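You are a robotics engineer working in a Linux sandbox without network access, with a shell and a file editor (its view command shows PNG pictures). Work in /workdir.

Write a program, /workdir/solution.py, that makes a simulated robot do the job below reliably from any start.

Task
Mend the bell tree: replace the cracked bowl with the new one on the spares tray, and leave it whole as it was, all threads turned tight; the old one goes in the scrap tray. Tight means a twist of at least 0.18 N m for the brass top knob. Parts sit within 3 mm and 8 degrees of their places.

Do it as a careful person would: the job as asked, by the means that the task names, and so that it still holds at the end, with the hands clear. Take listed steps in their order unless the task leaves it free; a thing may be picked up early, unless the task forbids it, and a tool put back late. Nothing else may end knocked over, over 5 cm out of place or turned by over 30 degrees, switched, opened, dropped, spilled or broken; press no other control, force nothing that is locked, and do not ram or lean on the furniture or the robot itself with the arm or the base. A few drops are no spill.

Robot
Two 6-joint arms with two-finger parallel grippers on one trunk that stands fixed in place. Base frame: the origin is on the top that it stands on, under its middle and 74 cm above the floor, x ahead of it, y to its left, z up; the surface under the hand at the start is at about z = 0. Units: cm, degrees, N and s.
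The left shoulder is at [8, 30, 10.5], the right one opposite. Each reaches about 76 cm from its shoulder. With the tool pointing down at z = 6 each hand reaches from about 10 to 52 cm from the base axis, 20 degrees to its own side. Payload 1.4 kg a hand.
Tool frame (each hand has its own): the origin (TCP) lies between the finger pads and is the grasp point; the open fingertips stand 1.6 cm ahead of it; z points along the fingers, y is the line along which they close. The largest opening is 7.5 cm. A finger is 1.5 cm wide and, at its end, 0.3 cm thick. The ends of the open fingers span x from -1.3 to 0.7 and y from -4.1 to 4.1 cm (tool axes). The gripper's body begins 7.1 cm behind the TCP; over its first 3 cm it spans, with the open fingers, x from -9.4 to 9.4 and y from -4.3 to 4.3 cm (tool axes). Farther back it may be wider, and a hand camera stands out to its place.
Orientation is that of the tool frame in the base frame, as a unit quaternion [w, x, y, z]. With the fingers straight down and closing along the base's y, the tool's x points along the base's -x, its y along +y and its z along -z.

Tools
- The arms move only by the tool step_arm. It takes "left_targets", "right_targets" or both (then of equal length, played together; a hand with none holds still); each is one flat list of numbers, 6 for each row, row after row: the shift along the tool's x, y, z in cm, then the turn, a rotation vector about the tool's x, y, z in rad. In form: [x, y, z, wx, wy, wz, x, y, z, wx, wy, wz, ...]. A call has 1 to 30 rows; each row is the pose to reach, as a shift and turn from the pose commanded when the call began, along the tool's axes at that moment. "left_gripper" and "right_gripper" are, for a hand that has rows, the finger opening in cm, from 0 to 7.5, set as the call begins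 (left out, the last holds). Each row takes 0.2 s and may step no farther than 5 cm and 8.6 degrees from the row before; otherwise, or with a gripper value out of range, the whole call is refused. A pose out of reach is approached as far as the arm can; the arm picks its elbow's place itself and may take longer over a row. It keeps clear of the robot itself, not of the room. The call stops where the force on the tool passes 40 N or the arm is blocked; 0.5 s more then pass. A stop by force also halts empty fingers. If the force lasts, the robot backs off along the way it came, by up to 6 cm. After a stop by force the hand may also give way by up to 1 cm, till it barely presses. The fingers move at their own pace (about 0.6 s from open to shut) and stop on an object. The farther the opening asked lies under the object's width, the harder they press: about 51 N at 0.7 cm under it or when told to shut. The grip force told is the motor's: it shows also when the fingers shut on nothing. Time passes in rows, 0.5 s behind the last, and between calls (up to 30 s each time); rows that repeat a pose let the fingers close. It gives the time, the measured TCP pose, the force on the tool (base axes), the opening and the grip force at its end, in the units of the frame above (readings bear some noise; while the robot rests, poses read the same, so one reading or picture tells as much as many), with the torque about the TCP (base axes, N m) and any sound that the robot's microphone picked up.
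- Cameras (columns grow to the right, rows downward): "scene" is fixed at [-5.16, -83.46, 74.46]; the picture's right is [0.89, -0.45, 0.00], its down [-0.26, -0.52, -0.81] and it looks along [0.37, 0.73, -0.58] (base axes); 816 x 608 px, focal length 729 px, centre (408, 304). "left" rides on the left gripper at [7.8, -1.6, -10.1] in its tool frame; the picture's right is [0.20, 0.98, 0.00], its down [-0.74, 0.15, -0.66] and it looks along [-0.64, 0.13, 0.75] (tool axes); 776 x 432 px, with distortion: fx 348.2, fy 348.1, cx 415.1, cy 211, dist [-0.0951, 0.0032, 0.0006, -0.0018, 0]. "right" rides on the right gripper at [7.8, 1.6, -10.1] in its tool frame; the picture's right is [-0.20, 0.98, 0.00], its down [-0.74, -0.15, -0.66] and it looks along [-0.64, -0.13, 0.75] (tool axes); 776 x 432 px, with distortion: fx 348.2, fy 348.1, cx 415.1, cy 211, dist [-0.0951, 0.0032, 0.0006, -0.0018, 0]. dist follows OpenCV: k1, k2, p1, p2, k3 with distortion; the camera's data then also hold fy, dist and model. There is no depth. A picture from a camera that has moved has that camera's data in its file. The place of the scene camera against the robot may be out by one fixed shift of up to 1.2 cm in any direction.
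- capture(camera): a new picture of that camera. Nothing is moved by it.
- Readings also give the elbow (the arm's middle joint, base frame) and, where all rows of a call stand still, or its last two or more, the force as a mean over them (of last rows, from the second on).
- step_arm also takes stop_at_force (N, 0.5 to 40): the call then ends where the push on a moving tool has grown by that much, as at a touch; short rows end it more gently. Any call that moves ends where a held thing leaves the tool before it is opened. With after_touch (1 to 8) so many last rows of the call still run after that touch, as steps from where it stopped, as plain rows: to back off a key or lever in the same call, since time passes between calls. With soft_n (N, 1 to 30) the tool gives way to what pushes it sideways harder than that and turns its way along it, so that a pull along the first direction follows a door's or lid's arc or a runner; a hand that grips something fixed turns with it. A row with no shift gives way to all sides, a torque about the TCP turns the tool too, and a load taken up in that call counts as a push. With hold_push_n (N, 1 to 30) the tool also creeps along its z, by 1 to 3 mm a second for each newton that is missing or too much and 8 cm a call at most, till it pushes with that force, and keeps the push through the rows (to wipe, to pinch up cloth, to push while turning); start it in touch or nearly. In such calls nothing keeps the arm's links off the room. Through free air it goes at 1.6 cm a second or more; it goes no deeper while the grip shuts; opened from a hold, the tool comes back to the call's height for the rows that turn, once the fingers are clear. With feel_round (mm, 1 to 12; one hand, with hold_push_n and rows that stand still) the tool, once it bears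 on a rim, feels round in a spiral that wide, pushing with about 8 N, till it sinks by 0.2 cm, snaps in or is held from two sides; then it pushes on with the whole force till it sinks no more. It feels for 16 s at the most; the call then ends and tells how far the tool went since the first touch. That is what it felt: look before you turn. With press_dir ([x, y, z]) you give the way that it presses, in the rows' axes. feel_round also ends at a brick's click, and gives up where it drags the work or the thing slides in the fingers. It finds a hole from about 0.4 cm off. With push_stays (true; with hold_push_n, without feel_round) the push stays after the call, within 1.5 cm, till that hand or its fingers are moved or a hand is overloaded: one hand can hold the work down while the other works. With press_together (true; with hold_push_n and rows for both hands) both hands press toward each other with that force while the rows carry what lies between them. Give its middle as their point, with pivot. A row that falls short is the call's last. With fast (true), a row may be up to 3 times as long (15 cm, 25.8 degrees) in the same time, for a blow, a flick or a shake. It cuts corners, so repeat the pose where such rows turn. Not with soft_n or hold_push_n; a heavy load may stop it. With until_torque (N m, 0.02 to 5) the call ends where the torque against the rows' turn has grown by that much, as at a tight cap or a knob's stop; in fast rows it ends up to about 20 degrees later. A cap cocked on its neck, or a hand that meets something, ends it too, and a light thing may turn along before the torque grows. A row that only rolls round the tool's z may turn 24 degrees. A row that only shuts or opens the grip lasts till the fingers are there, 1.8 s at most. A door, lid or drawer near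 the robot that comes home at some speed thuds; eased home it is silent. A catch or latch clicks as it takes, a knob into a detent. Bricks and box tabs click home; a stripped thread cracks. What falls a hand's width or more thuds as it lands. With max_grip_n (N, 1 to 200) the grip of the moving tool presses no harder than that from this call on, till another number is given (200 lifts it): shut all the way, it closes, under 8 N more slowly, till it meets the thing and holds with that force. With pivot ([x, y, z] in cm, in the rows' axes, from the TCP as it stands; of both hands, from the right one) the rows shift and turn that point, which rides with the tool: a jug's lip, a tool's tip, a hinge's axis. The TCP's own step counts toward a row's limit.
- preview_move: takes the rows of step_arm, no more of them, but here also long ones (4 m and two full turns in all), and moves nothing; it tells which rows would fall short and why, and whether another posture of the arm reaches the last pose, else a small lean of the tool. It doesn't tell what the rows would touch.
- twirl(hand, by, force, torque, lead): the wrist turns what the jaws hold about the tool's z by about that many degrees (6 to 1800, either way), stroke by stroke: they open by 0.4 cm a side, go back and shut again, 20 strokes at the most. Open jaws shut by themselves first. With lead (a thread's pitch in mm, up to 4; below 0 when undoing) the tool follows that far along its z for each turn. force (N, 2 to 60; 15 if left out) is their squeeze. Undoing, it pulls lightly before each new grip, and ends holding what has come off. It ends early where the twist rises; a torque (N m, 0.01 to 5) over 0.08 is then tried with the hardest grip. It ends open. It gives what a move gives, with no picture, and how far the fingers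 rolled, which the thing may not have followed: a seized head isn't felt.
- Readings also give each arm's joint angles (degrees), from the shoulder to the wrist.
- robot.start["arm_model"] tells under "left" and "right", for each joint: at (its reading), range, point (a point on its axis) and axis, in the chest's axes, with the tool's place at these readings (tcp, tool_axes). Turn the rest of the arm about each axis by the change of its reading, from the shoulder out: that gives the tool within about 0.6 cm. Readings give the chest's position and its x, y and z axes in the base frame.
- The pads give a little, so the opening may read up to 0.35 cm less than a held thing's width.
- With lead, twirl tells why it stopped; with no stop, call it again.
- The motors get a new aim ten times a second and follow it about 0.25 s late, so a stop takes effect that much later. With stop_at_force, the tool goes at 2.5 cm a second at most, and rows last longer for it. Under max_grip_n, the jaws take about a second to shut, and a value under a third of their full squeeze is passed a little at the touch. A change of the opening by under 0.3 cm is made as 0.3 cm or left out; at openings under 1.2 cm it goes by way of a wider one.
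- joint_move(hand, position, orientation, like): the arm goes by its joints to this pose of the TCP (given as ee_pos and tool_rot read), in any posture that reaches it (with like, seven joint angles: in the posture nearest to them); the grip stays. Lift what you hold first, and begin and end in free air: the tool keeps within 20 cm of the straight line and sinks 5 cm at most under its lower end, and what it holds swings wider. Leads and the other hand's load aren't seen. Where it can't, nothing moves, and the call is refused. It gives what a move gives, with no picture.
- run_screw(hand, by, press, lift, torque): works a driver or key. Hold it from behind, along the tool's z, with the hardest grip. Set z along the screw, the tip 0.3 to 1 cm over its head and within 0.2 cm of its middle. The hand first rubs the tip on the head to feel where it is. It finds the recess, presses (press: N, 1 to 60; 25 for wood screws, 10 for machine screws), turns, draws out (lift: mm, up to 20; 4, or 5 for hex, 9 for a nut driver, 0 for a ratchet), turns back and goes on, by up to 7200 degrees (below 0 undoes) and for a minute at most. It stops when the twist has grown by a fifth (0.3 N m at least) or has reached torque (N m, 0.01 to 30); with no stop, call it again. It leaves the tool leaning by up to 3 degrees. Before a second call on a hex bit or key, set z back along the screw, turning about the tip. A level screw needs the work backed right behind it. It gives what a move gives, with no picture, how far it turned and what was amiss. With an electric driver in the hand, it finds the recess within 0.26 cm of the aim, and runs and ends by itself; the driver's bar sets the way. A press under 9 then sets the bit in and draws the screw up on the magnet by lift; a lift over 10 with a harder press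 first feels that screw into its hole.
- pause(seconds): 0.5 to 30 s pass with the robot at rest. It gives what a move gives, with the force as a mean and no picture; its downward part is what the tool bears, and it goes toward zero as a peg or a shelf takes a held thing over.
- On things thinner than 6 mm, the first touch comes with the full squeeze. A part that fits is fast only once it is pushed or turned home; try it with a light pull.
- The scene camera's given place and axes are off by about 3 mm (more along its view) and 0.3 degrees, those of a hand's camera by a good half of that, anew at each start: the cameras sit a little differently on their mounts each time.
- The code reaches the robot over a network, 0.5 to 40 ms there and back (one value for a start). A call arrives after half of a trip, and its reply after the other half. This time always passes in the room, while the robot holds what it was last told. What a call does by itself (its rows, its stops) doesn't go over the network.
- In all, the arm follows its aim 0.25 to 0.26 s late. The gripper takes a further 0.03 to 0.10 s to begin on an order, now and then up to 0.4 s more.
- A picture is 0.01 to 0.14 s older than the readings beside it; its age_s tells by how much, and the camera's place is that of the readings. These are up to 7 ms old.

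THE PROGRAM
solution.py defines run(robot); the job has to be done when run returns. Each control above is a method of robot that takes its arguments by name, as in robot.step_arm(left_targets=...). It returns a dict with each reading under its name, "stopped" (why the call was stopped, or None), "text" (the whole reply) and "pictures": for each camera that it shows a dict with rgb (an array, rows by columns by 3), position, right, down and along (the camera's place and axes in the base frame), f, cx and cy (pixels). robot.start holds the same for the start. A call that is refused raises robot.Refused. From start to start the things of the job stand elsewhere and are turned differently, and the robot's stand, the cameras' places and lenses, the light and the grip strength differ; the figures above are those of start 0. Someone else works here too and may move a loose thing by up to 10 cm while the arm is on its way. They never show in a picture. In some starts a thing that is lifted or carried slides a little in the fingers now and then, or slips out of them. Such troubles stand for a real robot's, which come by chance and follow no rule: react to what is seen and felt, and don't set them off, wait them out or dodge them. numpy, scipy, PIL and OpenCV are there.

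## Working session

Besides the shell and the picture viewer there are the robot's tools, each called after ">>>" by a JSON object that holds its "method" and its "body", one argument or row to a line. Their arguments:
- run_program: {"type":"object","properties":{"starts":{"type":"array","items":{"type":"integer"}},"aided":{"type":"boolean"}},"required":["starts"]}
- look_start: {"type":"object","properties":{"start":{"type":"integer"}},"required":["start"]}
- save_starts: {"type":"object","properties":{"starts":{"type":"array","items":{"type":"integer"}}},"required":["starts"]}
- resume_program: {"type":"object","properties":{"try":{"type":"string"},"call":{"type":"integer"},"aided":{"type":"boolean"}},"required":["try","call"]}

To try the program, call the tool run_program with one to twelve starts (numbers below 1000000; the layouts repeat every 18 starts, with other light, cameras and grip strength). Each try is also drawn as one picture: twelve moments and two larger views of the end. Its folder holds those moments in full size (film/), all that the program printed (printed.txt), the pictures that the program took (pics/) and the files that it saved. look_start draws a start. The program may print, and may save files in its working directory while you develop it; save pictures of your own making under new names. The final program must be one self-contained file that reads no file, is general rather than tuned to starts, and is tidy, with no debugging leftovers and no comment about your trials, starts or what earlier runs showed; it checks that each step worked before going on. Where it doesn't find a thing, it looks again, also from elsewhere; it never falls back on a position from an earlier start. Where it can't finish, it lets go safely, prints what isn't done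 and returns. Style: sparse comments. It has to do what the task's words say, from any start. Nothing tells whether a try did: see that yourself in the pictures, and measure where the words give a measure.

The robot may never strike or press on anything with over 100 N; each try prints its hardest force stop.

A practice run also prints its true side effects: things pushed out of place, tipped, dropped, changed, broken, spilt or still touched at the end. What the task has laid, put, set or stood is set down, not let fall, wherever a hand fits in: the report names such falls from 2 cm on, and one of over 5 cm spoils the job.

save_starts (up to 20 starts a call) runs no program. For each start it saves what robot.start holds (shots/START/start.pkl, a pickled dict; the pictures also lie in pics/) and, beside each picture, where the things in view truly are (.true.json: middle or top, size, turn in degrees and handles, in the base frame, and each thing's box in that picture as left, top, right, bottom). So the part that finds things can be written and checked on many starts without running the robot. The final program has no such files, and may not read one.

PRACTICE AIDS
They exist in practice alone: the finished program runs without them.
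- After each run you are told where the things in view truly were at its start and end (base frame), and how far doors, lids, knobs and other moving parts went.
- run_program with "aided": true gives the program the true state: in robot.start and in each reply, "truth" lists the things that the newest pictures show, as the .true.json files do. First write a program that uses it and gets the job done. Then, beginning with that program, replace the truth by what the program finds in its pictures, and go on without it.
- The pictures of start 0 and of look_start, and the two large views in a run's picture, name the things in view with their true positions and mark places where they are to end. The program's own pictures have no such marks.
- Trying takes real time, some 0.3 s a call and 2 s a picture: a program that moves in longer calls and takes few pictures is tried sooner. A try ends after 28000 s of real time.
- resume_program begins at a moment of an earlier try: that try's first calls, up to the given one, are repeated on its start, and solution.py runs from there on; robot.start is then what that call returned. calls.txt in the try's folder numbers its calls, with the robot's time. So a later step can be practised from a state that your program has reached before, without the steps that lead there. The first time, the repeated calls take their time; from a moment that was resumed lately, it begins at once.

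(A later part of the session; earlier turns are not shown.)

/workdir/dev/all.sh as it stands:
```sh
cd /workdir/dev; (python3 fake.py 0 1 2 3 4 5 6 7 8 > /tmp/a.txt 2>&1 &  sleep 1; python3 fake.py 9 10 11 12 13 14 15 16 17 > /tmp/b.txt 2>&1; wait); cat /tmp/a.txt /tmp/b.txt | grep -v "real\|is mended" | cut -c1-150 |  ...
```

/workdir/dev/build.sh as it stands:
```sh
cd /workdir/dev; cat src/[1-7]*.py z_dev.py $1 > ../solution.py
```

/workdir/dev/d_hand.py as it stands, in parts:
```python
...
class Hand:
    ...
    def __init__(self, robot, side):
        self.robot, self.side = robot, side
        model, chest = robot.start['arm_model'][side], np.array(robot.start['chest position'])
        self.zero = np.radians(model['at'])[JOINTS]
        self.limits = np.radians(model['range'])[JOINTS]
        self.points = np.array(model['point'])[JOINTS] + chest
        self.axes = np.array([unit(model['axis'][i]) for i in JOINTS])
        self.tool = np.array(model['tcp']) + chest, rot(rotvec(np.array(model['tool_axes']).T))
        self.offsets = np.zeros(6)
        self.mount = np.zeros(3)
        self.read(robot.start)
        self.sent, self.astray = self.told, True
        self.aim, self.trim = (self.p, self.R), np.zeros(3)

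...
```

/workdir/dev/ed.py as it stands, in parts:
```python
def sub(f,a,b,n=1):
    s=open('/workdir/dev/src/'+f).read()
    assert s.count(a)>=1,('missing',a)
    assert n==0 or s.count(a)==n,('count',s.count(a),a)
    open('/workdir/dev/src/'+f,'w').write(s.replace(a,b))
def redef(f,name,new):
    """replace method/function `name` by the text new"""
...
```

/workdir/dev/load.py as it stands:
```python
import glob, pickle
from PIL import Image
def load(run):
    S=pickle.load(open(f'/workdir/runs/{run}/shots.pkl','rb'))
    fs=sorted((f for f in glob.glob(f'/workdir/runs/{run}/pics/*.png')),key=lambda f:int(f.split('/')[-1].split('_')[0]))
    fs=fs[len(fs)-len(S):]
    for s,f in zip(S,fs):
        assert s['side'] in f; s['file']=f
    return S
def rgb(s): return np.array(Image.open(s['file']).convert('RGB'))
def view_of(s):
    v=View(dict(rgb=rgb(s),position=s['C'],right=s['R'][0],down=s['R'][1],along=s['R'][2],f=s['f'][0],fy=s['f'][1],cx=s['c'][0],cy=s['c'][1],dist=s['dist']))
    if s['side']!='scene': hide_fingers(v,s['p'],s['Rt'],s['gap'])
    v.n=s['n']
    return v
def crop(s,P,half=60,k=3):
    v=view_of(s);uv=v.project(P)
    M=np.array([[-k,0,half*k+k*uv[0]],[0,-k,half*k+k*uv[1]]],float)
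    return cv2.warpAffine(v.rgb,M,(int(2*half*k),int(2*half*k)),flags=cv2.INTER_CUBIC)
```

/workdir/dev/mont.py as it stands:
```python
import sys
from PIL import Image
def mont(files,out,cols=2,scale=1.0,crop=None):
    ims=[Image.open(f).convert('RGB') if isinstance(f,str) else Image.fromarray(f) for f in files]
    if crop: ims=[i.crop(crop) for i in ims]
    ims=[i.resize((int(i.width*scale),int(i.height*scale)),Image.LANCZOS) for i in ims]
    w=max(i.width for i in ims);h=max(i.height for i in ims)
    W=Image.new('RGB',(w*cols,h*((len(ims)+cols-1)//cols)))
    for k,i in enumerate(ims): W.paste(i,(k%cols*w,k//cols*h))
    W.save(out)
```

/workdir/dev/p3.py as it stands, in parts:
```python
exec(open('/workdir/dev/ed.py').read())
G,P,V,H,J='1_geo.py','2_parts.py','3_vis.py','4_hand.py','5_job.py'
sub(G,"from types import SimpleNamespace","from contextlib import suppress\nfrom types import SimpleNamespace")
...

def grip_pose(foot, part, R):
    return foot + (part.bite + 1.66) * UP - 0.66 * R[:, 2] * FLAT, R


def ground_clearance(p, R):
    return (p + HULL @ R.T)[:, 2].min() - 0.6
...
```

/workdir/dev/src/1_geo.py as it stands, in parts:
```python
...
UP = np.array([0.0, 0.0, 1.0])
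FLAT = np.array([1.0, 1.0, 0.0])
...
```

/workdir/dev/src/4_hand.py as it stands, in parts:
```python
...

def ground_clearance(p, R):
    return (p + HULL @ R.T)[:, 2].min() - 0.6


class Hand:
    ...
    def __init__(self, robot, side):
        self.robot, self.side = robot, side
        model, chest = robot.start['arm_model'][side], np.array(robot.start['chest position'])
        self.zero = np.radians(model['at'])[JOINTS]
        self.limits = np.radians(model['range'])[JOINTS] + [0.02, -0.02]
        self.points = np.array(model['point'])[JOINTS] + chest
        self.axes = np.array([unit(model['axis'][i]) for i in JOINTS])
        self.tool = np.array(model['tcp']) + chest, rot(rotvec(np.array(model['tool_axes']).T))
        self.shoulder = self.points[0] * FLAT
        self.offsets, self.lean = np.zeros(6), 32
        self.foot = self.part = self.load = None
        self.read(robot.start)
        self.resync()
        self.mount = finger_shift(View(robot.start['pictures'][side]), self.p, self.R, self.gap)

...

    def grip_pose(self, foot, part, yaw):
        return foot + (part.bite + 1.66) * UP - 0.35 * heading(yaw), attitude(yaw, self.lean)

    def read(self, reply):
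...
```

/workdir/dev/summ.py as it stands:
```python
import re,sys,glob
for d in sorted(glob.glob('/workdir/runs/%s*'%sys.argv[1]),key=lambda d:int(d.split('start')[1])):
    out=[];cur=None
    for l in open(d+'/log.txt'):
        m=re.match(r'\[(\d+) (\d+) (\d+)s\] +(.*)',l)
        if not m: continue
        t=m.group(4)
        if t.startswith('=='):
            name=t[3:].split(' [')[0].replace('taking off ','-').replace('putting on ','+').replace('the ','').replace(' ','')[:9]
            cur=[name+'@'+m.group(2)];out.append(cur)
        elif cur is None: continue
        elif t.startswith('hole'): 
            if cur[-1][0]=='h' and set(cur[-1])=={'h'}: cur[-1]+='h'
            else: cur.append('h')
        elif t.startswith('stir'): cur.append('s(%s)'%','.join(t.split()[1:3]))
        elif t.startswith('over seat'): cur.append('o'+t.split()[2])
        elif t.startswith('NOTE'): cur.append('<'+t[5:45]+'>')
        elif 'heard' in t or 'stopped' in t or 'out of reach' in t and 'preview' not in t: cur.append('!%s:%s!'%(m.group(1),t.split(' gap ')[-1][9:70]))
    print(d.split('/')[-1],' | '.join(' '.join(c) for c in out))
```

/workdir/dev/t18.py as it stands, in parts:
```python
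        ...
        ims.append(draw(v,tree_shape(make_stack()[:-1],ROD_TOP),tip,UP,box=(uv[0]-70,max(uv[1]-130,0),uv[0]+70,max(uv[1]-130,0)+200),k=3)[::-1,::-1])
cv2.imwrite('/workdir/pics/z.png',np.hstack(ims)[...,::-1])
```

```bash
cd /workdir/dev; cat > p4.py <<'EOF'
exec(open('/workdir/dev/ed.py').read())
G,P,V,H,J='1_geo.py','2_parts.py','3_vis.py','4_hand.py','5_job.py'
redef(H,'grip_pose','')
sub(H,"self.offsets, self.lean = np.zeros(6), 32","self.offsets = np.zeros(6)")
sub(H,"def ground_clearance(",'''def grip_pose(foot, part, R):
    return foot + (part.bite + 1.66) * UP - 0.66 * R[:, 2] * FLAT, R


def ground_clearance(''')
EOF
python3 p4.py; time python3 fake.py 1
```

```text
start 1
   fall spacer 5 0.4
The bell tree is mended.
  t 535 calls 504 pics 114 turns 0.0 scrap [-0.3  0.2  0.4] bad [('the knob', array([16.5,  4.4, 18.8]))]
  real 27
real	0m27.661s
user	0m27.274s
sys	0m0.586s
```

```bash
cd /workdir/dev; time bash all.sh 100
```

```text
start 0
   fall spacer 5 0.4
  t 530 calls 516 pics 114 turns 0.0 scrap [-0.1 -0.2  0.4] bad [('the knob', array([20.4, 10. , 18.8]))]
start 1
   fall spacer 5 0.4
  t 535 calls 504 pics 114 turns 0.0 scrap [-0.3  0.2  0.4] bad [('the knob', array([16.5,  4.4, 18.8]))]
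start 2
  t 521 calls 502 pics 115 turns 0.0 scrap [-0.2 -0.   0.4] bad [('the knob', array([22.3, -0.1, 18.8]))]
start 3
   fall spacer 5 0.4
  t 535 calls 507 pics 115 turns 0.0 scrap [-0.1 -0.   0.4] bad [('the knob', array([18.1,  5.2, 18.8]))]
start 4
   fall spacer 5 0.4
  t 530 calls 503 pics 114 turns 0.0 scrap [-0.2 -0.1  0.4] bad [('the knob', array([23.8,  9.2, 18.8]))]
start 5
   fall the collar 0.4
  t 548 calls 538 pics 113 turns 0.0 scrap [-0.2 -0.   0.4] bad [('the knob', array([16.6, 13.1, 18.8]))]
start 6
   fall spacer 5 0.4
  t 515 calls 503 pics 114 turns 0.0 scrap [-0.1 -0.2  0.4] bad [('the knob', array([26.9,  8.2, 18.8]))]
start 7
   fall spacer 5 0.4
  t 528 calls 505 pics 115 turns 0.0 scrap [-0.1 -0.1  0.4] bad [('the knob', array([22.8,  6.1, 18.8]))]
start 8
   fall spacer 5 0.4
  t 545 calls 525 pics 115 turns 0.0 scrap [-0.1 -0.   0.4] bad []
start 9
   fall spacer 5 0.4
  t 540 calls 512 pics 113 turns 0.0 scrap [-0.2 -0.1  0.4] bad [('the knob', array([23.7, 15.3, 18.8]))]
start 10
   fall spacer 5 0.4
  t 530 calls 513 pics 114 turns 0.0 scrap [-0.2 -0.1  0.4] bad [('the knob', array([22.4,  8.9, 18.8]))]
start 11
   fall spacer 5 0.4
  t 542 calls 521 pics 115 turns 0.0 scrap [-0.1 -0.1  0.4] bad []
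start 12
   fall spacer 5 0.4
   fall the collar 0.4
  t 538 calls 519 pics 114 turns 0.0 scrap [-0.3 -0.1  0.4] bad [('the knob', array([20. ,  8.6, 18.8]))]
start 13
   fall spacer 5 0.4
  t 528 calls 504 pics 115 turns 0.0 scrap [-0.1 -0.1  0.4] bad [('the knob', array([19.4,  0.2, 18.8]))]
start 14
   fall spacer 5 0.4
  t 538 calls 509 pics 113 turns 0.0 scrap [-0.1 -0.1  0.4] bad [('the knob', array([23.3, 13.8, 18.8]))]
start 15
   fall spacer 5 0.4
  t 525 calls 501 pics 114 turns 0.0 scrap [-0.1 -0.1  0.4] bad [('the knob', array([24.5,  7.2, 18.8]))]
start 16
  t 540 calls 512 pics 114 turns 0.0 scrap [-0.3 -0.   0.4] bad [('the knob', array([22.7, -5.2, 18.8]))]
start 17
   fall spacer 5 0.4
  t 521 calls 506 pics 116 turns 0.0 scrap [-0.2 -0.1  0.4] bad [('the knob', array([24.2,  7.2, 18.8]))]
real	3m55.259s
user	7m39.476s
sys	0m5.867s
```

```bash
cd /workdir/dev; bash build.sh; ls STOP RESUME 2>&1
```

```text
ls: cannot access 'STOP': No such file or directory
ls: cannot access 'RESUME': No such file or directory
```

>>> {"method": "run_program", "body": {
  "starts": [37,38,39,40,41,42,43,44],
  "aided": true
}}

```text
start 37: the program ran to its end; ended at 776 s after 624 calls; force stops 0; side effects: none; picture: runs/014_start37/film.png
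truly, at the start (base frame, cm): bell tree stand middle [16.7, 4.1, 10.1], turned -148.0 degrees; bowl middle [16.7, 4.1, 4.6], turned -148.0 degrees; bowl middle [16.7, 4.1, 7.1], turned -148.0 degrees; bowl middle [16.7, 4.1, 9.6], turned -148.0 degrees; bowl middle [21.0, 24.3, 1.5], turned -138.0 degrees; bowl middle [16.7, 4.1, 14.6], turned -148.0 degrees; bowl middle [16.7, 4.1, 17.0], turned -148.0 degrees; red collar middle [16.7, 4.1, 18.4], turned -148.0 degrees; brass top knob middle [16.7, 4.1, 20.2], turned -148.0 degrees; cracked bowl middle [16.7, 4.1, 12.1], turned -148.0 degrees; scrap tray top [23.3, -22.3, 0.4], turned -105.0 degrees; bell tree leaflet middle [50.9, -37.3, 13.3], turned -90.0 degrees; scrap tray middle [23.3, -22.3, 1.3], turned -105.0 degrees; spares tray middle [23.0, 21.7, 0.6], turned -98.0 degrees; blue t-shirt middle [43.7, -1.9, 3.2], its own corners (two of the hem, then the upper outer ends) [[51.6, -1.5, 0.1], [44.4, -2.3, 0.1], [38.8, 7.9, 0.1], [49.2, -9.6, 0.1]], the middle of its top edge [35.3, 0.3, 0.5], 20% lying open
truly, at the end (base frame, cm): bell tree stand middle [16.7, 4.1, 10.1], turned -149.0 degrees; bowl middle [16.7, 4.1, 4.6], turned -150.0 degrees; bowl middle [16.7, 4.1, 7.1], turned -152.0 degrees; bowl middle [16.7, 4.1, 9.6], turned -153.0 degrees; bowl middle [16.8, 4.2, 12.0], turned -117.0 degrees; bowl middle [16.8, 4.1, 14.5], turned -154.0 degrees; bowl middle [16.8, 4.1, 17.0], turned -156.0 degrees; red collar middle [16.7, 4.2, 18.4], turned -155.0 degrees; brass top knob middle [16.7, 4.1, 20.1], turned -108.0 degrees; cracked bowl middle [22.4, -21.8, 1.3], turned 124.0 degrees; scrap tray top [23.3, -22.3, 0.4], turned -105.0 degrees; bell tree leaflet middle [50.9, -37.3, 13.3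], turned -90.0 degrees; scrap tray middle [23.3, -22.3, 1.3], turned -105.0 degrees; spares tray middle [23.0, 21.7, 0.6], turned -98.0 degrees; blue t-shirt middle [43.7, -1.9, 3.2], its own corners (two of the hem, then the upper outer ends) [[51.6, -1.5, 0.1], [44.4, -2.3, 0.1], [38.8, 7.9, 0.1], [49.2, -9.6, 0.1]], the middle of its top edge [35.3, 0.3, 0.5], 20% lying open
The bell tree is mended.

start 38: the program ran to its end; ended at 731 s after 606 calls; force stops 0; side effects: none; picture: runs/014_start38/film.png
truly, at the start (base frame, cm): bell tree stand middle [22.6, -0.4, 10.1], turned -90.0 degrees; bowl middle [22.6, -0.4, 4.6], turned -90.0 degrees; bowl middle [22.6, -0.4, 7.1], turned -90.0 degrees; bowl middle [22.6, -0.4, 9.6], turned -90.0 degrees; bowl middle [29.8, 22.4, 1.5], turned -88.0 degrees; bowl middle [22.6, -0.4, 14.6], turned -90.0 degrees; bowl middle [22.6, -0.4, 17.0], turned -90.0 degrees; red collar middle [22.6, -0.4, 18.4], turned -90.0 degrees; brass top knob middle [22.6, -0.4, 20.2], turned -90.0 degrees; cracked bowl middle [22.6, -0.4, 12.1], turned -90.0 degrees; scrap tray top [28.2, -23.8, 0.4], turned -91.0 degrees; bell tree leaflet middle [55.3, -36.3, 13.3], turned -92.0 degrees; scrap tray middle [28.2, -23.8, 1.3], turned -91.0 degrees; spares tray middle [28.4, 19.5, 0.6], turned -76.0 degrees; blue t-shirt middle [48.7, -1.9, 3.2], its own corners (two of the hem, then the upper outer ends) [[56.6, -1.5, 0.1], [49.4, -2.3, 0.1], [43.8, 7.9, 0.1], [54.2, -9.6, 0.1]], the middle of its top edge [40.3, 0.3, 0.5], 20% lying open
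truly, at the end (base frame, cm): bell tree stand middle [22.6, -0.4, 10.1], turned -90.0 degrees; bowl middle [22.6, -0.4, 4.6], turned -91.0 degrees; bowl middle [22.6, -0.4, 7.1], turned -93.0 degrees; bowl middle [22.6, -0.4, 9.6], turned -94.0 degrees; bowl middle [22.6, -0.4, 12.0], turned -100.0 degrees; bowl middle [22.6, -0.4, 14.5], turned -97.0 degrees; bowl middle [22.6, -0.4, 17.0], turned -99.0 degrees; red collar middle [22.6, -0.4, 18.4], turned -107.0 degrees; brass top knob middle [22.6, -0.4, 20.1], turned -60.0 degrees; cracked bowl middle [28.5, -24.1, 1.3], turned -166.0 degrees; scrap tray top [28.2, -23.8, 0.4], turned -91.0 degrees; scrap tray middle [28.2, -23.8, 1.3], turned -91.0 degrees; spares tray middle [28.4, 19.5, 0.6], turned -76.0 degrees; bell tree leaflet middle [55.3, -36.3, 13.3], turned -92.0 degrees; blue t-shirt middle [48.7, -1.9, 3.2], its own corners (two of the hem, then the upper outer ends) [[56.6, -1.5, 0.1], [49.4, -2.3, 0.1], [43.8, 7.9, 0.1], [54.2, -9.6, 0.1]], the middle of its top edge [40.3, 0.3, 0.5], 20% lying open
The bell tree is mended.

start 39: the program ran to its end; ended at 379 s after 313 calls; force stops 0; side effects: none; picture: runs/014_start39/film.png
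truly, at the start (base frame, cm): bell tree stand middle [18.4, 5.0, 10.1], turned -87.0 degrees; bowl middle [18.4, 5.0, 4.6], turned -87.0 degrees; bowl middle [18.4, 5.0, 7.1], turned -87.0 degrees; bowl middle [18.4, 5.0, 9.6], turned -87.0 degrees; bowl middle [27.4, 31.0, 1.5], turned -139.0 degrees; bowl middle [18.4, 5.0, 14.6], turned -87.0 degrees; bowl middle [18.4, 5.0, 17.0], turned -87.0 degrees; red collar middle [18.4, 5.0, 18.4], turned -87.0 degrees; brass top knob middle [18.4, 5.0, 20.2], turned -87.0 degrees; cracked bowl middle [18.4, 5.0, 12.1], turned -87.0 degrees; scrap tray top [22.4, -11.9, 0.4], turned -98.0 degrees; bell tree leaflet middle [51.3, -25.6, 13.3], turned -94.0 degrees; spares tray middle [24.3, 30.5, 0.6], turned -86.0 degrees; blue t-shirt middle [43.7, 8.1, 3.2], its own corners (two of the hem, then the upper outer ends) [[51.6, 8.5, 0.1], [44.4, 7.7, 0.1], [38.8, 17.9, 0.1], [49.2, 0.4, 0.1]], the middle of its top edge [35.3, 10.3, 0.5], 20% lying open; scrap tray middle [22.4, -11.9, 1.3], turned -98.0 degrees
truly, at the end (base frame, cm): bell tree stand middle [18.4, 5.0, 10.1], turned -87.0 degrees; bowl middle [27.4, 31.0, 1.5], turned -139.0 degrees; wooden spacer middle [33.2, 40.0, 1.1], turned -26.0 degrees; bowl middle [43.0, 24.9, 0.9], turned -43.0 degrees; wooden spacer middle [28.6, 47.2, 1.1], turned -2.0 degrees; bowl middle [42.8, 34.0, 0.9], turned -27.0 degrees; red collar middle [22.4, 52.9, 0.5], turned 25.0 degrees; spares tray middle [24.3, 30.5, 0.6], turned -86.0 degrees; bell tree leaflet middle [51.3, -25.6, 13.3], turned -94.0 degrees; scrap tray middle [22.4, -11.9, 1.3], turned -98.0 degrees; blue t-shirt middle [43.7, 8.1, 3.2], its own corners (two of the hem, then the upper outer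 ends) [[51.6, 8.5, 0.1], [44.4, 7.7, 0.1], [38.8, 17.9, 0.1], [49.2, 0.4, 0.1]], the middle of its top edge [35.3, 10.3, 0.5], 20% lying open
truly, parts that move: light switch rocker turns from -7 (shut) to 7 (open) degrees: 7 at the start, 7 to 7 on the way, 7 at the end
Not done: scrapping the cracked bowl, and all that follows (the scrap tray was not found).

start 40: the program ran to its end; ended at 731 s after 587 calls; force stops 0; side effects: none; picture: runs/014_start40/film.png
truly, at the start (base frame, cm): bell tree stand middle [24.1, 9.0, 10.1], turned -114.0 degrees; bowl middle [24.1, 9.0, 4.6], turned -114.0 degrees; bowl middle [24.1, 9.0, 7.1], turned -114.0 degrees; bowl middle [24.1, 9.0, 9.6], turned -114.0 degrees; bowl middle [30.8, 34.0, 1.5], turned -33.0 degrees; bowl middle [24.1, 9.0, 14.6], turned -114.0 degrees; bowl middle [24.1, 9.0, 17.0], turned -114.0 degrees; red collar middle [24.1, 9.0, 18.4], turned -114.0 degrees; brass top knob middle [24.1, 9.0, 20.2], turned -114.0 degrees; cracked bowl middle [24.1, 9.0, 12.1], turned -114.0 degrees; scrap tray top [27.6, -14.1, 0.4], turned -92.0 degrees; bell tree leaflet middle [54.5, -29.0, 13.3], turned -88.0 degrees; spares tray middle [29.7, 31.9, 0.6], turned -95.0 degrees; scrap tray middle [27.6, -14.1, 1.3], turned -92.0 degrees; blue t-shirt middle [48.7, 8.1, 3.2], its own corners (two of the hem, then the upper outer ends) [[56.6, 8.5, 0.1], [49.4, 7.7, 0.1], [43.8, 17.9, 0.1], [54.2, 0.4, 0.1]], the middle of its top edge [40.3, 10.3, 0.5], 20% lying open
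truly, at the end (base frame, cm): bell tree stand middle [24.1, 9.0, 10.1], turned -114.0 degrees; bowl middle [24.1, 9.0, 4.6], turned -116.0 degrees; bowl middle [24.1, 9.0, 7.1], turned -117.0 degrees; bowl middle [24.1, 9.0, 9.6], turned -119.0 degrees; bowl middle [24.2, 9.0, 12.0], turned -126.0 degrees; bowl middle [24.1, 9.0, 14.5], turned -122.0 degrees; bowl middle [24.2, 8.9, 17.0], turned -124.0 degrees; red collar middle [24.2, 8.9, 18.4], turned -126.0 degrees; brass top knob middle [24.1, 9.0, 20.1], turned -166.0 degrees; cracked bowl middle [27.4, -14.1, 1.3], turned -142.0 degrees; scrap tray top [27.6, -14.1, 0.4], turned -92.0 degrees; spares tray middle [29.7, 31.9, 0.6], turned -95.0 degrees; bell tree leaflet middle [54.5, -29.0, 13.3], turned -88.0 degrees; scrap tray middle [27.6, -14.1, 1.3], turned -92.0 degrees; blue t-shirt middle [48.7, 8.1, 3.2], its own corners (two of the hem, then the upper outer ends) [[56.6, 8.5, 0.1], [49.4, 7.7, 0.1], [43.8, 17.9, 0.1], [54.2, 0.4, 0.1]], the middle of its top edge [40.3, 10.3, 0.5], 20% lying open
The bell tree is mended.

start 41: the program ran to its end; ended at 761 s after 626 calls; force stops 0; side effects: none; picture: runs/014_start41/film.png
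truly, at the start (base frame, cm): bell tree stand middle [16.9, 12.9, 10.1], turned -67.0 degrees; bowl middle [16.9, 12.9, 4.6], turned -67.0 degrees; bowl middle [16.9, 12.9, 7.1], turned -67.0 degrees; bowl middle [16.9, 12.9, 9.6], turned -67.0 degrees; bowl middle [33.7, 28.0, 1.5], turned 107.0 degrees; bowl middle [16.9, 12.9, 14.6], turned -67.0 degrees; bowl middle [16.9, 12.9, 17.0], turned -67.0 degrees; red collar middle [16.9, 12.9, 18.4], turned -67.0 degrees; brass top knob middle [16.9, 12.9, 20.2], turned -67.0 degrees; cracked bowl middle [16.9, 12.9, 12.1], turned -67.0 degrees; scrap tray top [29.1, -13.5, 0.4], turned -77.0 degrees; spares tray middle [30.8, 30.4, 0.6], turned -92.0 degrees; bell tree leaflet middle [56.0, -27.4, 13.3], turned -75.0 degrees; scrap tray middle [29.1, -13.5, 1.3], turned -77.0 degrees; blue t-shirt middle [48.7, 8.1, 3.2], its own corners (two of the hem, then the upper outer ends) [[56.6, 8.5, 0.1], [49.4, 7.7, 0.1], [43.8, 17.9, 0.1], [54.2, 0.4, 0.1]], the middle of its top edge [40.3, 10.3, 0.5], 20% lying open
truly, at the end (base frame, cm): bell tree stand middle [17.0, 13.1, 10.1], turned -69.0 degrees; bowl middle [17.0, 13.1, 4.6], turned -70.0 degrees; bowl middle [17.0, 13.1, 7.1], turned -72.0 degrees; bowl middle [17.0, 13.1, 9.6], turned -74.0 degrees; bowl middle [17.0, 13.2, 12.0], turned 60.0 degrees; bowl middle [16.9, 13.1, 14.5], turned -57.0 degrees; bowl middle [17.0, 13.1, 17.0], turned -74.0 degrees; red collar middle [16.9, 13.2, 18.4], turned -37.0 degrees; brass top knob middle [17.0, 13.1, 20.1], turned -102.0 degrees; cracked bowl middle [29.2, -13.6, 1.3], turned -99.0 degrees; scrap tray top [29.1, -13.5, 0.4], turned -77.0 degrees; spares tray middle [30.9, 30.1, 0.6], turned -93.0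 degrees; scrap tray middle [29.1, -13.5, 1.3], turned -77.0 degrees; bell tree leaflet middle [56.0, -27.4, 13.3], turned -75.0 degrees; blue t-shirt middle [48.7, 8.1, 3.2], its own corners (two of the hem, then the upper outer ends) [[56.6, 8.5, 0.1], [49.4, 7.7, 0.1], [43.8, 17.9, 0.1], [54.2, 0.4, 0.1]], the middle of its top edge [40.3, 10.3, 0.5], 20% lying open
The bell tree is mended.

start 42: the program ran to its end; ended at 713 s after 575 calls; force stops 0; side effects: none; picture: runs/014_start42/film.png
truly, at the start (base frame, cm): bell tree stand middle [27.2, 8.0, 10.1], turned -68.0 degrees; bowl middle [27.2, 8.0, 4.6], turned -68.0 degrees; bowl middle [27.2, 8.0, 7.1], turned -68.0 degrees; bowl middle [27.2, 8.0, 9.6], turned -68.0 degrees; bowl middle [23.9, 23.9, 1.5], turned 61.0 degrees; bowl middle [27.2, 8.0, 14.6], turned -68.0 degrees; bowl middle [27.2, 8.0, 17.0], turned -68.0 degrees; red collar middle [27.2, 8.0, 18.4], turned -68.0 degrees; brass top knob middle [27.2, 8.0, 20.2], turned -68.0 degrees; cracked bowl middle [27.2, 8.0, 12.1], turned -68.0 degrees; scrap tray top [27.7, -17.2, 0.4], turned -84.0 degrees; bell tree leaflet middle [56.3, -33.7, 13.3], turned -76.0 degrees; spares tray middle [25.5, 24.4, 0.6], turned -97.0 degrees; scrap tray middle [27.7, -17.2, 1.3], turned -84.0 degrees; blue t-shirt middle [48.7, 3.1, 3.2], its own corners (two of the hem, then the upper outer ends) [[56.6, 3.5, 0.1], [49.4, 2.7, 0.1], [43.8, 12.9, 0.1], [54.2, -4.6, 0.1]], the middle of its top edge [40.3, 5.3, 0.5], 20% lying open
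truly, at the end (base frame, cm): bell tree stand middle [27.2, 8.0, 10.1], turned -69.0 degrees; bowl middle [27.2, 8.0, 4.6], turned -70.0 degrees; bowl middle [27.2, 8.0, 7.1], turned -71.0 degrees; bowl middle [27.2, 8.0, 9.6], turned -73.0 degrees; bowl middle [27.2, 8.1, 12.0], turned 73.0 degrees; bowl middle [27.2, 8.0, 14.5], turned -75.0 degrees; bowl middle [27.2, 8.0, 17.0], turned -75.0 degrees; red collar middle [27.2, 8.1, 18.4], turned -78.0 degrees; brass top knob middle [27.2, 8.0, 20.1], turned -34.0 degrees; cracked bowl middle [27.8, -17.6, 1.3], turned -69.0 degrees; scrap tray top [27.7, -17.2, 0.4], turned -84.0 degrees; spares tray middle [25.5, 24.4, 0.6], turned -97.0 degrees; scrap tray middle [27.7, -17.2, 1.3], turned -84.0 degrees; bell tree leaflet middle [56.3, -33.7, 13.3], turned -76.0 degrees; blue t-shirt middle [48.7, 3.1, 3.2], its own corners (two of the hem, then the upper outer ends) [[56.6, 3.5, 0.1], [49.4, 2.7, 0.1], [43.8, 12.9, 0.1], [54.2, -4.6, 0.1]], the middle of its top edge [40.3, 5.3, 0.5], 20% lying open
The bell tree is mended.

start 43: the program ran to its end; ended at 755 s after 618 calls; force stops 0; side effects: none; picture: runs/014_start43/film.png
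truly, at the start (base frame, cm): bell tree stand middle [23.1, 5.8, 10.1], turned -129.0 degrees; bowl middle [23.1, 5.8, 4.6], turned -129.0 degrees; bowl middle [23.1, 5.8, 7.1], turned -129.0 degrees; bowl middle [23.1, 5.8, 9.6], turned -129.0 degrees; bowl middle [30.3, 33.2, 1.5], turned 22.0 degrees; bowl middle [23.1, 5.8, 14.6], turned -129.0 degrees; bowl middle [23.1, 5.8, 17.0], turned -129.0 degrees; brass top knob middle [23.1, 5.8, 20.2], turned -129.0 degrees; cracked bowl middle [23.1, 5.8, 12.1], turned -129.0 degrees; scrap tray top [28.9, -12.9, 0.4], turned -99.0 degrees; bell tree leaflet middle [53.7, -25.5, 13.3], turned -93.0 degrees; spares tray middle [28.7, 30.8, 0.6], turned -97.0 degrees; scrap tray middle [28.9, -12.9, 1.3], turned -99.0 degrees; blue t-shirt middle [48.7, 8.1, 3.2], its own corners (two of the hem, then the upper outer ends) [[56.6, 8.5, 0.1], [49.4, 7.7, 0.1], [43.8, 17.9, 0.1], [54.2, 0.4, 0.1]], the middle of its top edge [40.3, 10.3, 0.5], 20% lying open
truly, at the end (base frame, cm): bell tree stand middle [23.1, 5.8, 10.1], turned -130.0 degrees; bowl middle [23.1, 5.8, 4.6], turned -131.0 degrees; bowl middle [23.1, 5.8, 7.1], turned -132.0 degrees; bowl middle [23.1, 5.8, 9.6], turned -134.0 degrees; bowl middle [23.1, 5.8, 12.0], turned -87.0 degrees; bowl middle [23.1, 5.8, 14.5], turned -138.0 degrees; bowl middle [23.2, 5.8, 17.0], turned -147.0 degrees; red collar middle [23.1, 5.8, 18.4], turned -150.0 degrees; brass top knob middle [23.1, 5.8, 20.1], turned -170.0 degrees; cracked bowl middle [29.1, -13.1, 1.3], turned -159.0 degrees; scrap tray top [28.9, -12.9, 0.4], turned -99.0 degrees; spares tray middle [28.7, 30.8, 0.6], turned -97.0 degrees; bell tree leaflet middle [53.7, -25.5, 13.3], turned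 -93.0 degrees; scrap tray middle [28.9, -12.9, 1.3], turned -99.0 degrees; blue t-shirt middle [48.7, 8.1, 3.2], its own corners (two of the hem, then the upper outer ends) [[56.6, 8.5, 0.1], [49.4, 7.7, 0.1], [43.8, 17.9, 0.1], [54.2, 0.4, 0.1]], the middle of its top edge [40.3, 10.3, 0.5], 20% lying open
The bell tree is mended.

start 44: the program ran to its end; ended at 747 s after 604 calls; force stops 0; side effects: none; picture: runs/014_start44/film.png
truly, at the start (base frame, cm): bell tree stand middle [17.6, 6.0, 10.1], turned -51.0 degrees; bowl middle [17.6, 6.0, 4.6], turned -51.0 degrees; bowl middle [17.6, 6.0, 7.1], turned -51.0 degrees; bowl middle [17.6, 6.0, 9.6], turned -51.0 degrees; bowl middle [27.0, 27.9, 1.5], turned 69.0 degrees; bowl middle [17.6, 6.0, 14.6], turned -51.0 degrees; bowl middle [17.6, 6.0, 17.0], turned -51.0 degrees; red collar middle [17.6, 6.0, 18.4], turned -51.0 degrees; brass top knob middle [17.6, 6.0, 20.2], turned -51.0 degrees; cracked bowl middle [17.6, 6.0, 12.1], turned -51.0 degrees; scrap tray top [29.3, -13.0, 0.4], turned -97.0 degrees; bell tree leaflet middle [53.7, -26.3, 13.3], turned -82.0 degrees; spares tray middle [29.3, 27.8, 0.6], turned -79.0 degrees; scrap tray middle [29.3, -13.0, 1.3], turned -97.0 degrees; blue t-shirt middle [48.7, 8.1, 3.2], its own corners (two of the hem, then the upper outer ends) [[56.6, 8.5, 0.1], [49.4, 7.7, 0.1], [43.8, 17.9, 0.1], [54.2, 0.4, 0.1]], the middle of its top edge [40.3, 10.3, 0.5], 20% lying open
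truly, at the end (base frame, cm): bell tree stand middle [17.6, 6.0, 10.1], turned -51.0 degrees; bowl middle [17.6, 6.0, 4.6], turned -52.0 degrees; bowl middle [17.6, 6.0, 7.1], turned -54.0 degrees; bowl middle [17.6, 6.0, 9.6], turned -56.0 degrees; bowl middle [17.6, 6.1, 12.0], turned 51.0 degrees; bowl middle [17.7, 6.1, 14.5], turned -60.0 degrees; bowl middle [17.7, 6.1, 17.0], turned -62.0 degrees; red collar middle [17.7, 6.1, 18.4], turned -55.0 degrees; brass top knob middle [17.6, 6.0, 20.1], turned -54.0 degrees; cracked bowl middle [29.2, -12.8, 1.3], turned -88.0 degrees; scrap tray top [29.1, -12.7, 0.4], turned -97.0 degrees; spares tray middle [29.3, 27.8, 0.6], turned -79.0 degrees; bell tree leaflet middle [53.7, -26.3, 13.3], turned -82.0 degrees; scrap tray middle [29.1, -12.7, 1.3], turned -97.0 degrees; blue t-shirt middle [48.7, 8.1, 3.2], its own corners (two of the hem, then the upper outer ends) [[56.6, 8.5, 0.1], [49.4, 7.7, 0.1], [43.8, 17.9, 0.1], [54.2, 0.4, 0.1]], the middle of its top edge [40.3, 10.3, 0.5], 20% lying open
The bell tree is mended.
```

```bash
cd /workdir/dev; cat sec.sh; ./sec.sh 014_start39 'scrapping' 230 'preview' | tail -70; python3 summ.py 014 | cut -c1-220
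```

```text
#!/bin/bash
# sec.sh run 'step name' [width] [extra grep -v pattern]
awk -v s="== $2" 'index($0,"] == "){on=index($0,s)} on' /workdir/runs/$1/log.txt | grep -v -e 'every row is in reach' -e "${4:-XXXX}" | cut -c1-${3:-170}
[258 329 801s] == scrapping the cracked bowl [('bell tr', 12.4, [18.4, 5.0, 10.1], -87.0, 0), ('bowl', 4.8, [27.4, 31.0, 1.5], -139.0, 0), ('wooden ', 1.5, [33.2, 40.0, 1.1], -26.0, 0), ('bowl', 4.4, [43.0, 24.9, 0.9], -43.0, 0), 
[260 331 803s]     mv r [17.6  -0.15 24.  ] err [-0.06 -0.   -0.02] [ 0.3 -0.4 -0.4] F [-2.8 -4.  -4.6] Tz -0.06 gap 7.51 0.1
[261 331 804s]   shot 56 right scrapping the cracked bowl
[261 331 804s]   fit tree [19.94  5.35 20.03] [ 0.3 -0.6] score 0.77 hue 0.27 sup 95.99
[262 333 806s]     mv r [19.81  5.02 13.27] err [-0.04  0.03  0.02] [-0.1 -0.3 -0.1] F [1.6 7.2 3.3] Tz -0.07 gap 7.51 0.1
[263 333 807s]   shot 57 right scrapping the cracked bowl
[263 333 807s]   fit tree [19.67  5.37 11.29] [ 0.2 -0.6] score 0.78 hue 0.45 sup 261.18
[264 334 807s]     mv r [19.54  5.05 13.1 ] err [ 0.15 -0.05 -0.03] [-0.3 -0.3 -0.1] F [3.2 7.5 2.4] Tz -0.03 gap 7.51 0.2
[265 335 808s]     mv r [19.54  5.05 13.1 ] err [ 0.02  0.02 -0.05] [-0.3 -0.2  0. ] F [ 0.6  0.  -1.5] Tz 0.02 gap 7.51 0.1
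[266 338 815s]     mv r [19.54  5.05 13.1 ] err [-0.09  0.06 -0.08] [-0.2  0.1 -0.1] F [ 0.  -0.7 -0.4] Tz 0.05 gap 4.67 27.4
[267 339 819s]     mv r [19.54  5.05 14.7 ] err [-0.17 -0.06 -0.28] [-0.4  0.2 -0.1] F [ 0.7 -1.7 -3.8] Tz 0.02 gap 4.67 27.5
[268 339 820s]   shot 58 right scrapping the cracked bowl
[268 339 820s]   fit stayed [19.63  5.63 10.5 ] [ 0.7 -0.9] score 0.71 hue 0.67 sup 10.21
[268 339 820s]   fit came [19.63  5.04 11.72] [0. 0.] score 0.0 hue 0.0 sup -99.0
[269 341 826s]     mv r [19.54  5.05 23.11] err [-0.13 -0.12 -0.18] [-0.5  0.3 -0.1] F [-1.2 -5.3 -5.5] Tz 0.03 gap 4.67 27.3
[275 345 830s]     mv r [ 21.61 -12.59   6.21] err [-0.16  0.02  0.08] [0.  0.2 0.1] F [-0.5  1.1  3.5] Tz 0.0 gap 4.67 26.6
[276 345 832s]   shot 59 right scrapping the cracked bowl
[276 345 832s]   fit held [ 21.75 -12.48   4.55] [-0.3 -0.6] score 0.78 hue 0.46 sup 50.27
[276 345 832s] scrap namespace(p=array([ 23.99, -11.49,  -0.  ]), yaw=-7.2, score=0.6253716035598137)
[278 345 832s] landing [ 23.09 -12.16   2.15] 15.85 32.0 0 0.81
[279 346 835s]     mv r [ 23.09 -12.16   2.15] err [-0.18 -0.07 -0.01] [-0.4  0.1  0.1] F [-0.8 -0.6  1.5] Tz 0.0 gap 4.67 27.3
[280 347 835s]     mv r [ 23.09 -12.16   1.85] err [-0.01  0.06  0.15] [-0.1 -0.1  0. ] F [-1.1 -0.4  2.4] Tz -0.01 gap 4.67 27.5
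[281 348 836s]     mv r [ 23.09 -12.16   1.55] err [0.11 0.2  0.41] [ 0.3 -0.4  0. ] F [-0.9  3.2  3.6] Tz -0.05 gap 4.67 27.5
[282 349 838s]     mv r [ 23.2  -11.96   1.96] err [-0.01  0.08  0.05] [ 0.4 -0.4  0.1] F [-1.6 -1.3  0.7] Tz -0.01 gap 6.18 0.1
[283 350 839s]     mv r [ 23.2  -11.96   5.46] err [-0.02 -0.12 -0.21] [-0.2 -0.   0.1] F [ 0.9  0.4 -1.9] Tz -0.01 gap 6.18 0.1
[284 350 840s]   shot 60 right scrapping the cracked bowl
[284 350 840s]   fit bowl 4 [ 23.53 -11.9    0.2 ] [ 0.2 -0.1] score 0.81 hue 0.08 sup 66.32
[286 354 843s]     mv r [ 22.36 -18.5   15.  ] err [-0.02 -0.01 -0.04] [-0.3 -0.1  0.1] F [-2.5 -3.4 -5.1] Tz 0.04 gap 6.18 0.0
[287 354 844s]   shot 61 right scrapping the cracked bowl
[289 357 847s]     mv r [ 21.62 -45.49  15.  ] err [-0.16  0.08 -0.08] [-0.1  0.4 -0.1] F [-2.8  4.7 -4.5] Tz -0.07 gap 6.18 0.1
[290 357 848s]   shot 62 right scrapping the cracked bowl
[292 359 849s]     mv r [  9.91 -51.64  15.  ] err [-0.06  0.23  0.06] [0.1 0.1 0.2] F [ 1.2  0.9 -0.4] Tz 0.04 gap 6.18 0.0
[293 359 850s]   shot 63 right scrapping the cracked bowl
[295 362 853s]     mv r [ 33.4 -27.6  15. ] err [-0.26  0.12 -0.03] [0.4 0.1 0.1] F [-4.2 -1.3 -3.4] Tz 0.08 gap 6.18 0.1
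[296 362 854s]   shot 64 right scrapping the cracked bowl
[298 365 856s]     mv r [ 26.86 -50.86  15.  ] err [-0.03  0.04 -0.03] [-0.1  0.   0. ] F [-4.4  4.8 -3.6] Tz -0.07 gap 6.18 0.0
[299 365 857s]   shot 65 right scrapping the cracked bowl
[301 368 860s]     mv r [ 26.3  -12.97  15.  ] err [-0.09  0.03 -0.11] [-0.1  0.2 -0.1] F [-0.1 -2.4 -1.4] Tz 0.08 gap 6.18 0.1
[302 368 860s]   shot 66 right scrapping the cracked bowl
[304 370 862s]     mv r [ 22.23 -18.51  15.  ] err [0.17 0.08 0.01] [ 0.  -0.5 -0.3] F [4.4 2.3 3. ] Tz 0.02 gap 6.18 0.1
[305 370 863s]   shot 67 right scrapping the cracked bowl
[307 372 865s]     mv r [21.55 -8.25 15.  ] err [ 0.13  0.05 -0.07] [-0.4  0.1 -0.1] F [4.6 3.7 4.1] Tz -0.01 gap 6.18 0.1
[308 372 866s]   shot 68 right scrapping the cracked bowl
[310 374 868s]     mv r [ 22.92 -18.3   15.  ] err [0.11 0.24 0.04] [ 0.3 -0.4  0.3] F [3.8 3.7 4.2] Tz 0.0 gap 6.18 0.0
[311 374 869s]   shot 69 right scrapping the cracked bowl
[311 374 869s] Traceback (most recent call last):
  File "solution.py", line 1478, in run
    step(*args)
    ~~~~^^^^^^^
  File "solution.py", line 1439, in transfer
    return deliver(hand, part)
  File "solution.py", line 1087, in discard
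    self.scrap, view = self.find_tray(hand, SCRAP_TRAY, self.scrap)
                       ~~~~~~~~~~~~~~^^^^^^^^^^^^^^^^^^^^^^^^^^^^^^
  File "solution.py", line 863, in find_tray
    raise Trouble('the %s was not found' % tray.name)
<run_path>.Trouble: the scrap tray was not found

014_start37 lookingjo@0 | -knob@45 | -collar@191 <clings> | -bowl6@220 | -spacer6@242 | -bowl5@264 | -spacer5@286 | scrapping@309 | +newbowl@344 hhh o0.02 | +spacer5@376 hh s(0.25,0.71) s(0.25,0.86) s(0.5,0.86) o0.14 | +
014_start38 lookingjo@0 | -knob@40 | -collar@176 | -bowl6@198 | -spacer6@221 | -bowl5@244 | -spacer5@267 | scrapping@290 | +newbowl@314 hhh o0.01 | +spacer5@346 hh s(0.25,0.52) o0.05 | +bowl5@382 hh o0.07 | +spacer6@410 
014_start39 lookingjo@0 | -knob@65 | -collar@204 <clings> <clings> | -bowl6@237 | -spacer6@259 | -bowl5@282 | -spacer5@306 | scrapping@329 | end@374
014_start40 lookingjo@0 | -knob@43 | -collar@177 | -bowl6@199 | -spacer6@221 | -bowl5@243 | -spacer5@264 | scrapping@285 | +newbowl@310 hh o0.08 | +spacer5@339 hh o0.23 | +bowl5@370 hh o0.06 | +spacer6@399 hh o0.17 | +bo
014_start41 lookingjo@0 | -knob@30 | -collar@174 | -bowl6@194 | -spacer6@216 | -bowl5@237 | -spacer5@259 | scrapping@280 !226:stopped in row 4 (right hand): the held thing left the tool; ! <lost ['  File "solution.py", l
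014_start42 lookingjo@0 | -knob@45 | -collar@183 | -bowl6@203 | -spacer6@224 | -bowl5@245 | -spacer5@267 | scrapping@288 | +newbowl@312 hh o-0.01 | +spacer5@341 hh s(0.25,0.84) s(0.5,0.84) o0.25 | +bowl5@372 hh o0.01 | +
014_start43 lookingjo@0 | -knob@41 | -collar@177 <clings> <clings> <clings> | -bowl6@214 | -spacer6@235 | -bowl5@258 | -spacer5@280 | scrapping@302 | +newbowl@326 hh o-0.0 | +spacer5@357 hh s(0.25,0.69) s(0.5,0.68) s(0.2
014_start44 lookingjo@0 | -knob@52 | -collar@188 | -bowl6@210 | -spacer6@234 | -bowl5@257 | -spacer5@281 | scrapping@302 | +newbowl@325 hh o0.02 | +spacer5@358 hh o0.1 | +bowl5@386 hh o0.07 | +spacer6@414 hh o0.1 | +bowl
```

View /workdir/runs/014_start39/film.png

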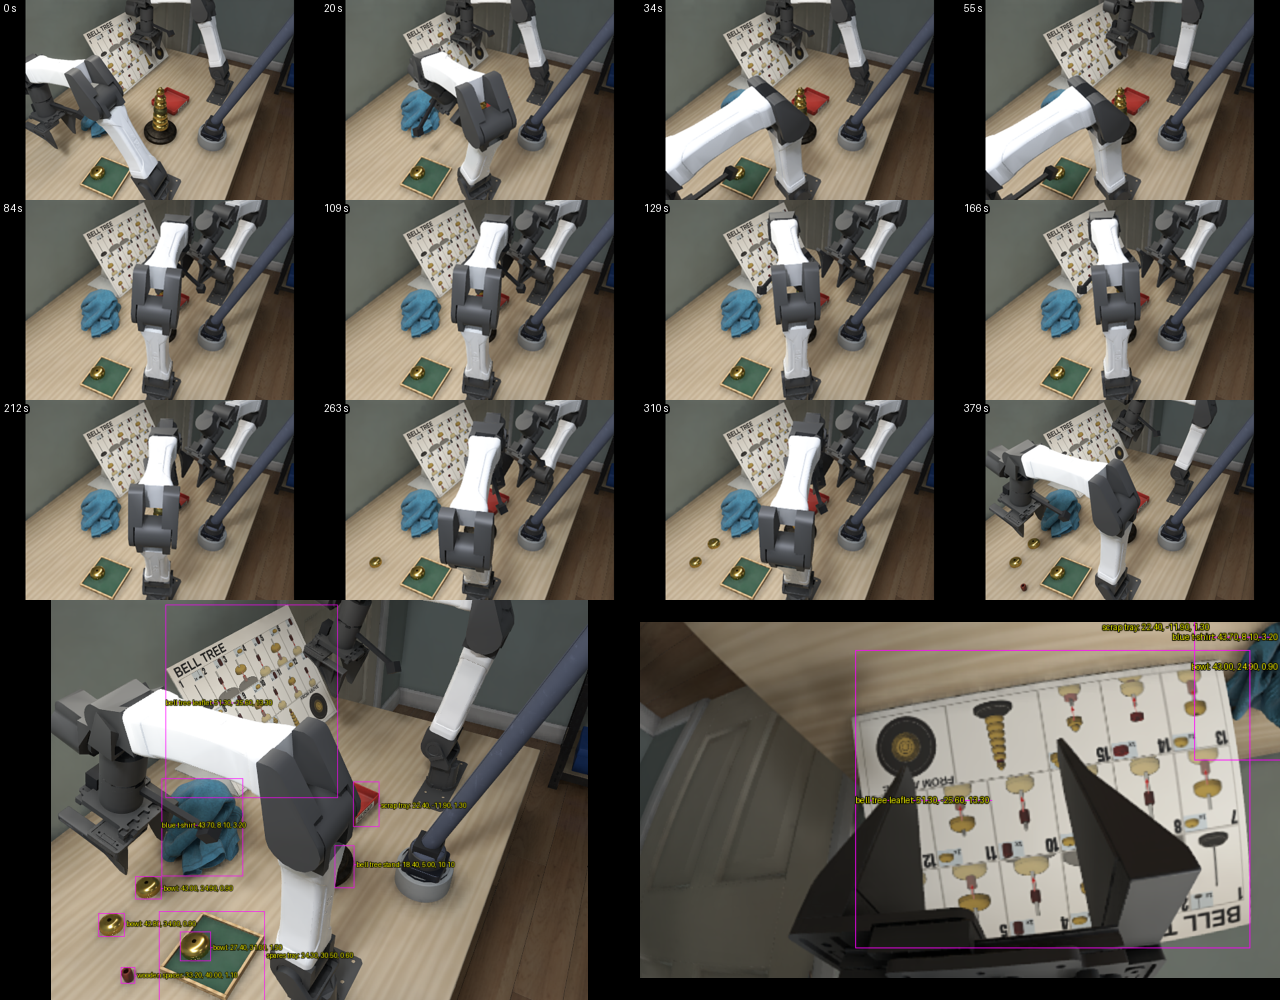

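```bash
cd /workdir/dev; cat lib2.py; cat > t20.py <<'EOF'
exec(open('/workdir/dev/lib2.py').read())
EOF
```

```text
import glob,os,json,time,sys
sys.path.insert(0,'/workdir/dev')
for f in sorted(glob.glob('/workdir/dev/src/[1-7]*.py')): exec(compile(open(f).read(),f,'exec'))
exec(open('/workdir/dev/z_dev.py').read()); exec(open('/workdir/dev/load.py').read())
from mont import mont
def draw(view, pieces, p, axis, box=None, k=4, pad=25):
    Q,n=outline(view,pieces,p,axis)
    uv=view.project(Q if len(Q) else p[None])
    if box is None:
        box=(max(0,int(uv[:,0].min()-pad)),max(0,int(uv[:,1].min()-pad)),min(view.w,int(uv[:,0].max()+pad)),min(view.h,int(uv[:,1].max()+pad)))
    im=cv2.resize(view.rgb[box[1]:box[3],box[0]:box[2]],None,fx=k,fy=k,interpolation=cv2.INTER_CUBIC)
    for u in uv:
        cv2.circle(im,tuple(np.rint(((u-box[:2])+0.5)*k-0.5).astype(int)),1,(0,255,255),-1)
    return im
def truth0(s):
    T={}
    for f in glob.glob(f'/workdir/shots/{s}/pics/*.true.json'):
        for t in json.load(open(f))['things']:
            if 'centre' in t and not (t['name']=='bowl' and t['centre'][2]>2): T[t['name']]=(np.array(t['centre'])*FLAT,t.get('yaw'))
    return T
```

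```bash
cd /workdir/dev; cat load.py mont.py; cat > show.py <<'EOF'
exec(open('/workdir/dev/lib2.py').read())
S=load(sys.argv[1]);ims=[]
for n in map(int,sys.argv[2:]):
    v=view_of(S[n]);im=v.rgb.copy();cv2.putText(im,str(n),(5,25),0,.9,(0,255,255),2);ims.append(cv2.resize(im,(640,356)))
mont(ims,'/workdir/pics/z.png',2)
EOF
```

```text
import glob, pickle
from PIL import Image
def load(run):
    S=pickle.load(open(f'/workdir/runs/{run}/shots.pkl','rb'))
    fs=sorted((f for f in glob.glob(f'/workdir/runs/{run}/pics/*.png')),key=lambda f:int(f.split('/')[-1].split('_')[0]))
    fs=fs[len(fs)-len(S):]
    for s,f in zip(S,fs):
        assert s['side'] in f; s['file']=f
    return S
def rgb(s): return np.array(Image.open(s['file']).convert('RGB'))
def view_of(s):
    v=View(dict(rgb=rgb(s),position=s['C'],right=s['R'][0],down=s['R'][1],along=s['R'][2],f=s['f'][0],fy=s['f'][1],cx=s['c'][0],cy=s['c'][1],dist=s['dist']))
    if s['side']!='scene': hide_fingers(v,s['p'],s['Rt'],s['gap'])
    v.n=s['n']
    return v
def crop(s,P,half=60,k=3):
    v=view_of(s);uv=v.project(P)
    M=np.array([[-k,0,half*k+k*uv[0]],[0,-k,half*k+k*uv[1]]],float)
    return cv2.warpAffine(v.rgb,M,(int(2*half*k),int(2*half*k)),flags=cv2.INTER_CUBIC)
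import sys
from PIL import Image
def mont(files,out,cols=2,scale=1.0,crop=None):
    ims=[Image.open(f).convert('RGB') if isinstance(f,str) else Image.fromarray(f) for f in files]
    if crop: ims=[i.crop(crop) for i in ims]
    ims=[i.resize((int(i.width*scale),int(i.height*scale)),Image.LANCZOS) for i in ims]
    w=max(i.width for i in ims);h=max(i.height for i in ims)
    W=Image.new('RGB',(w*cols,h*((len(ims)+cols-1)//cols)))
    for k,i in enumerate(ims): W.paste(i,(k%cols*w,k//cols*h))
    W.save(out)
```

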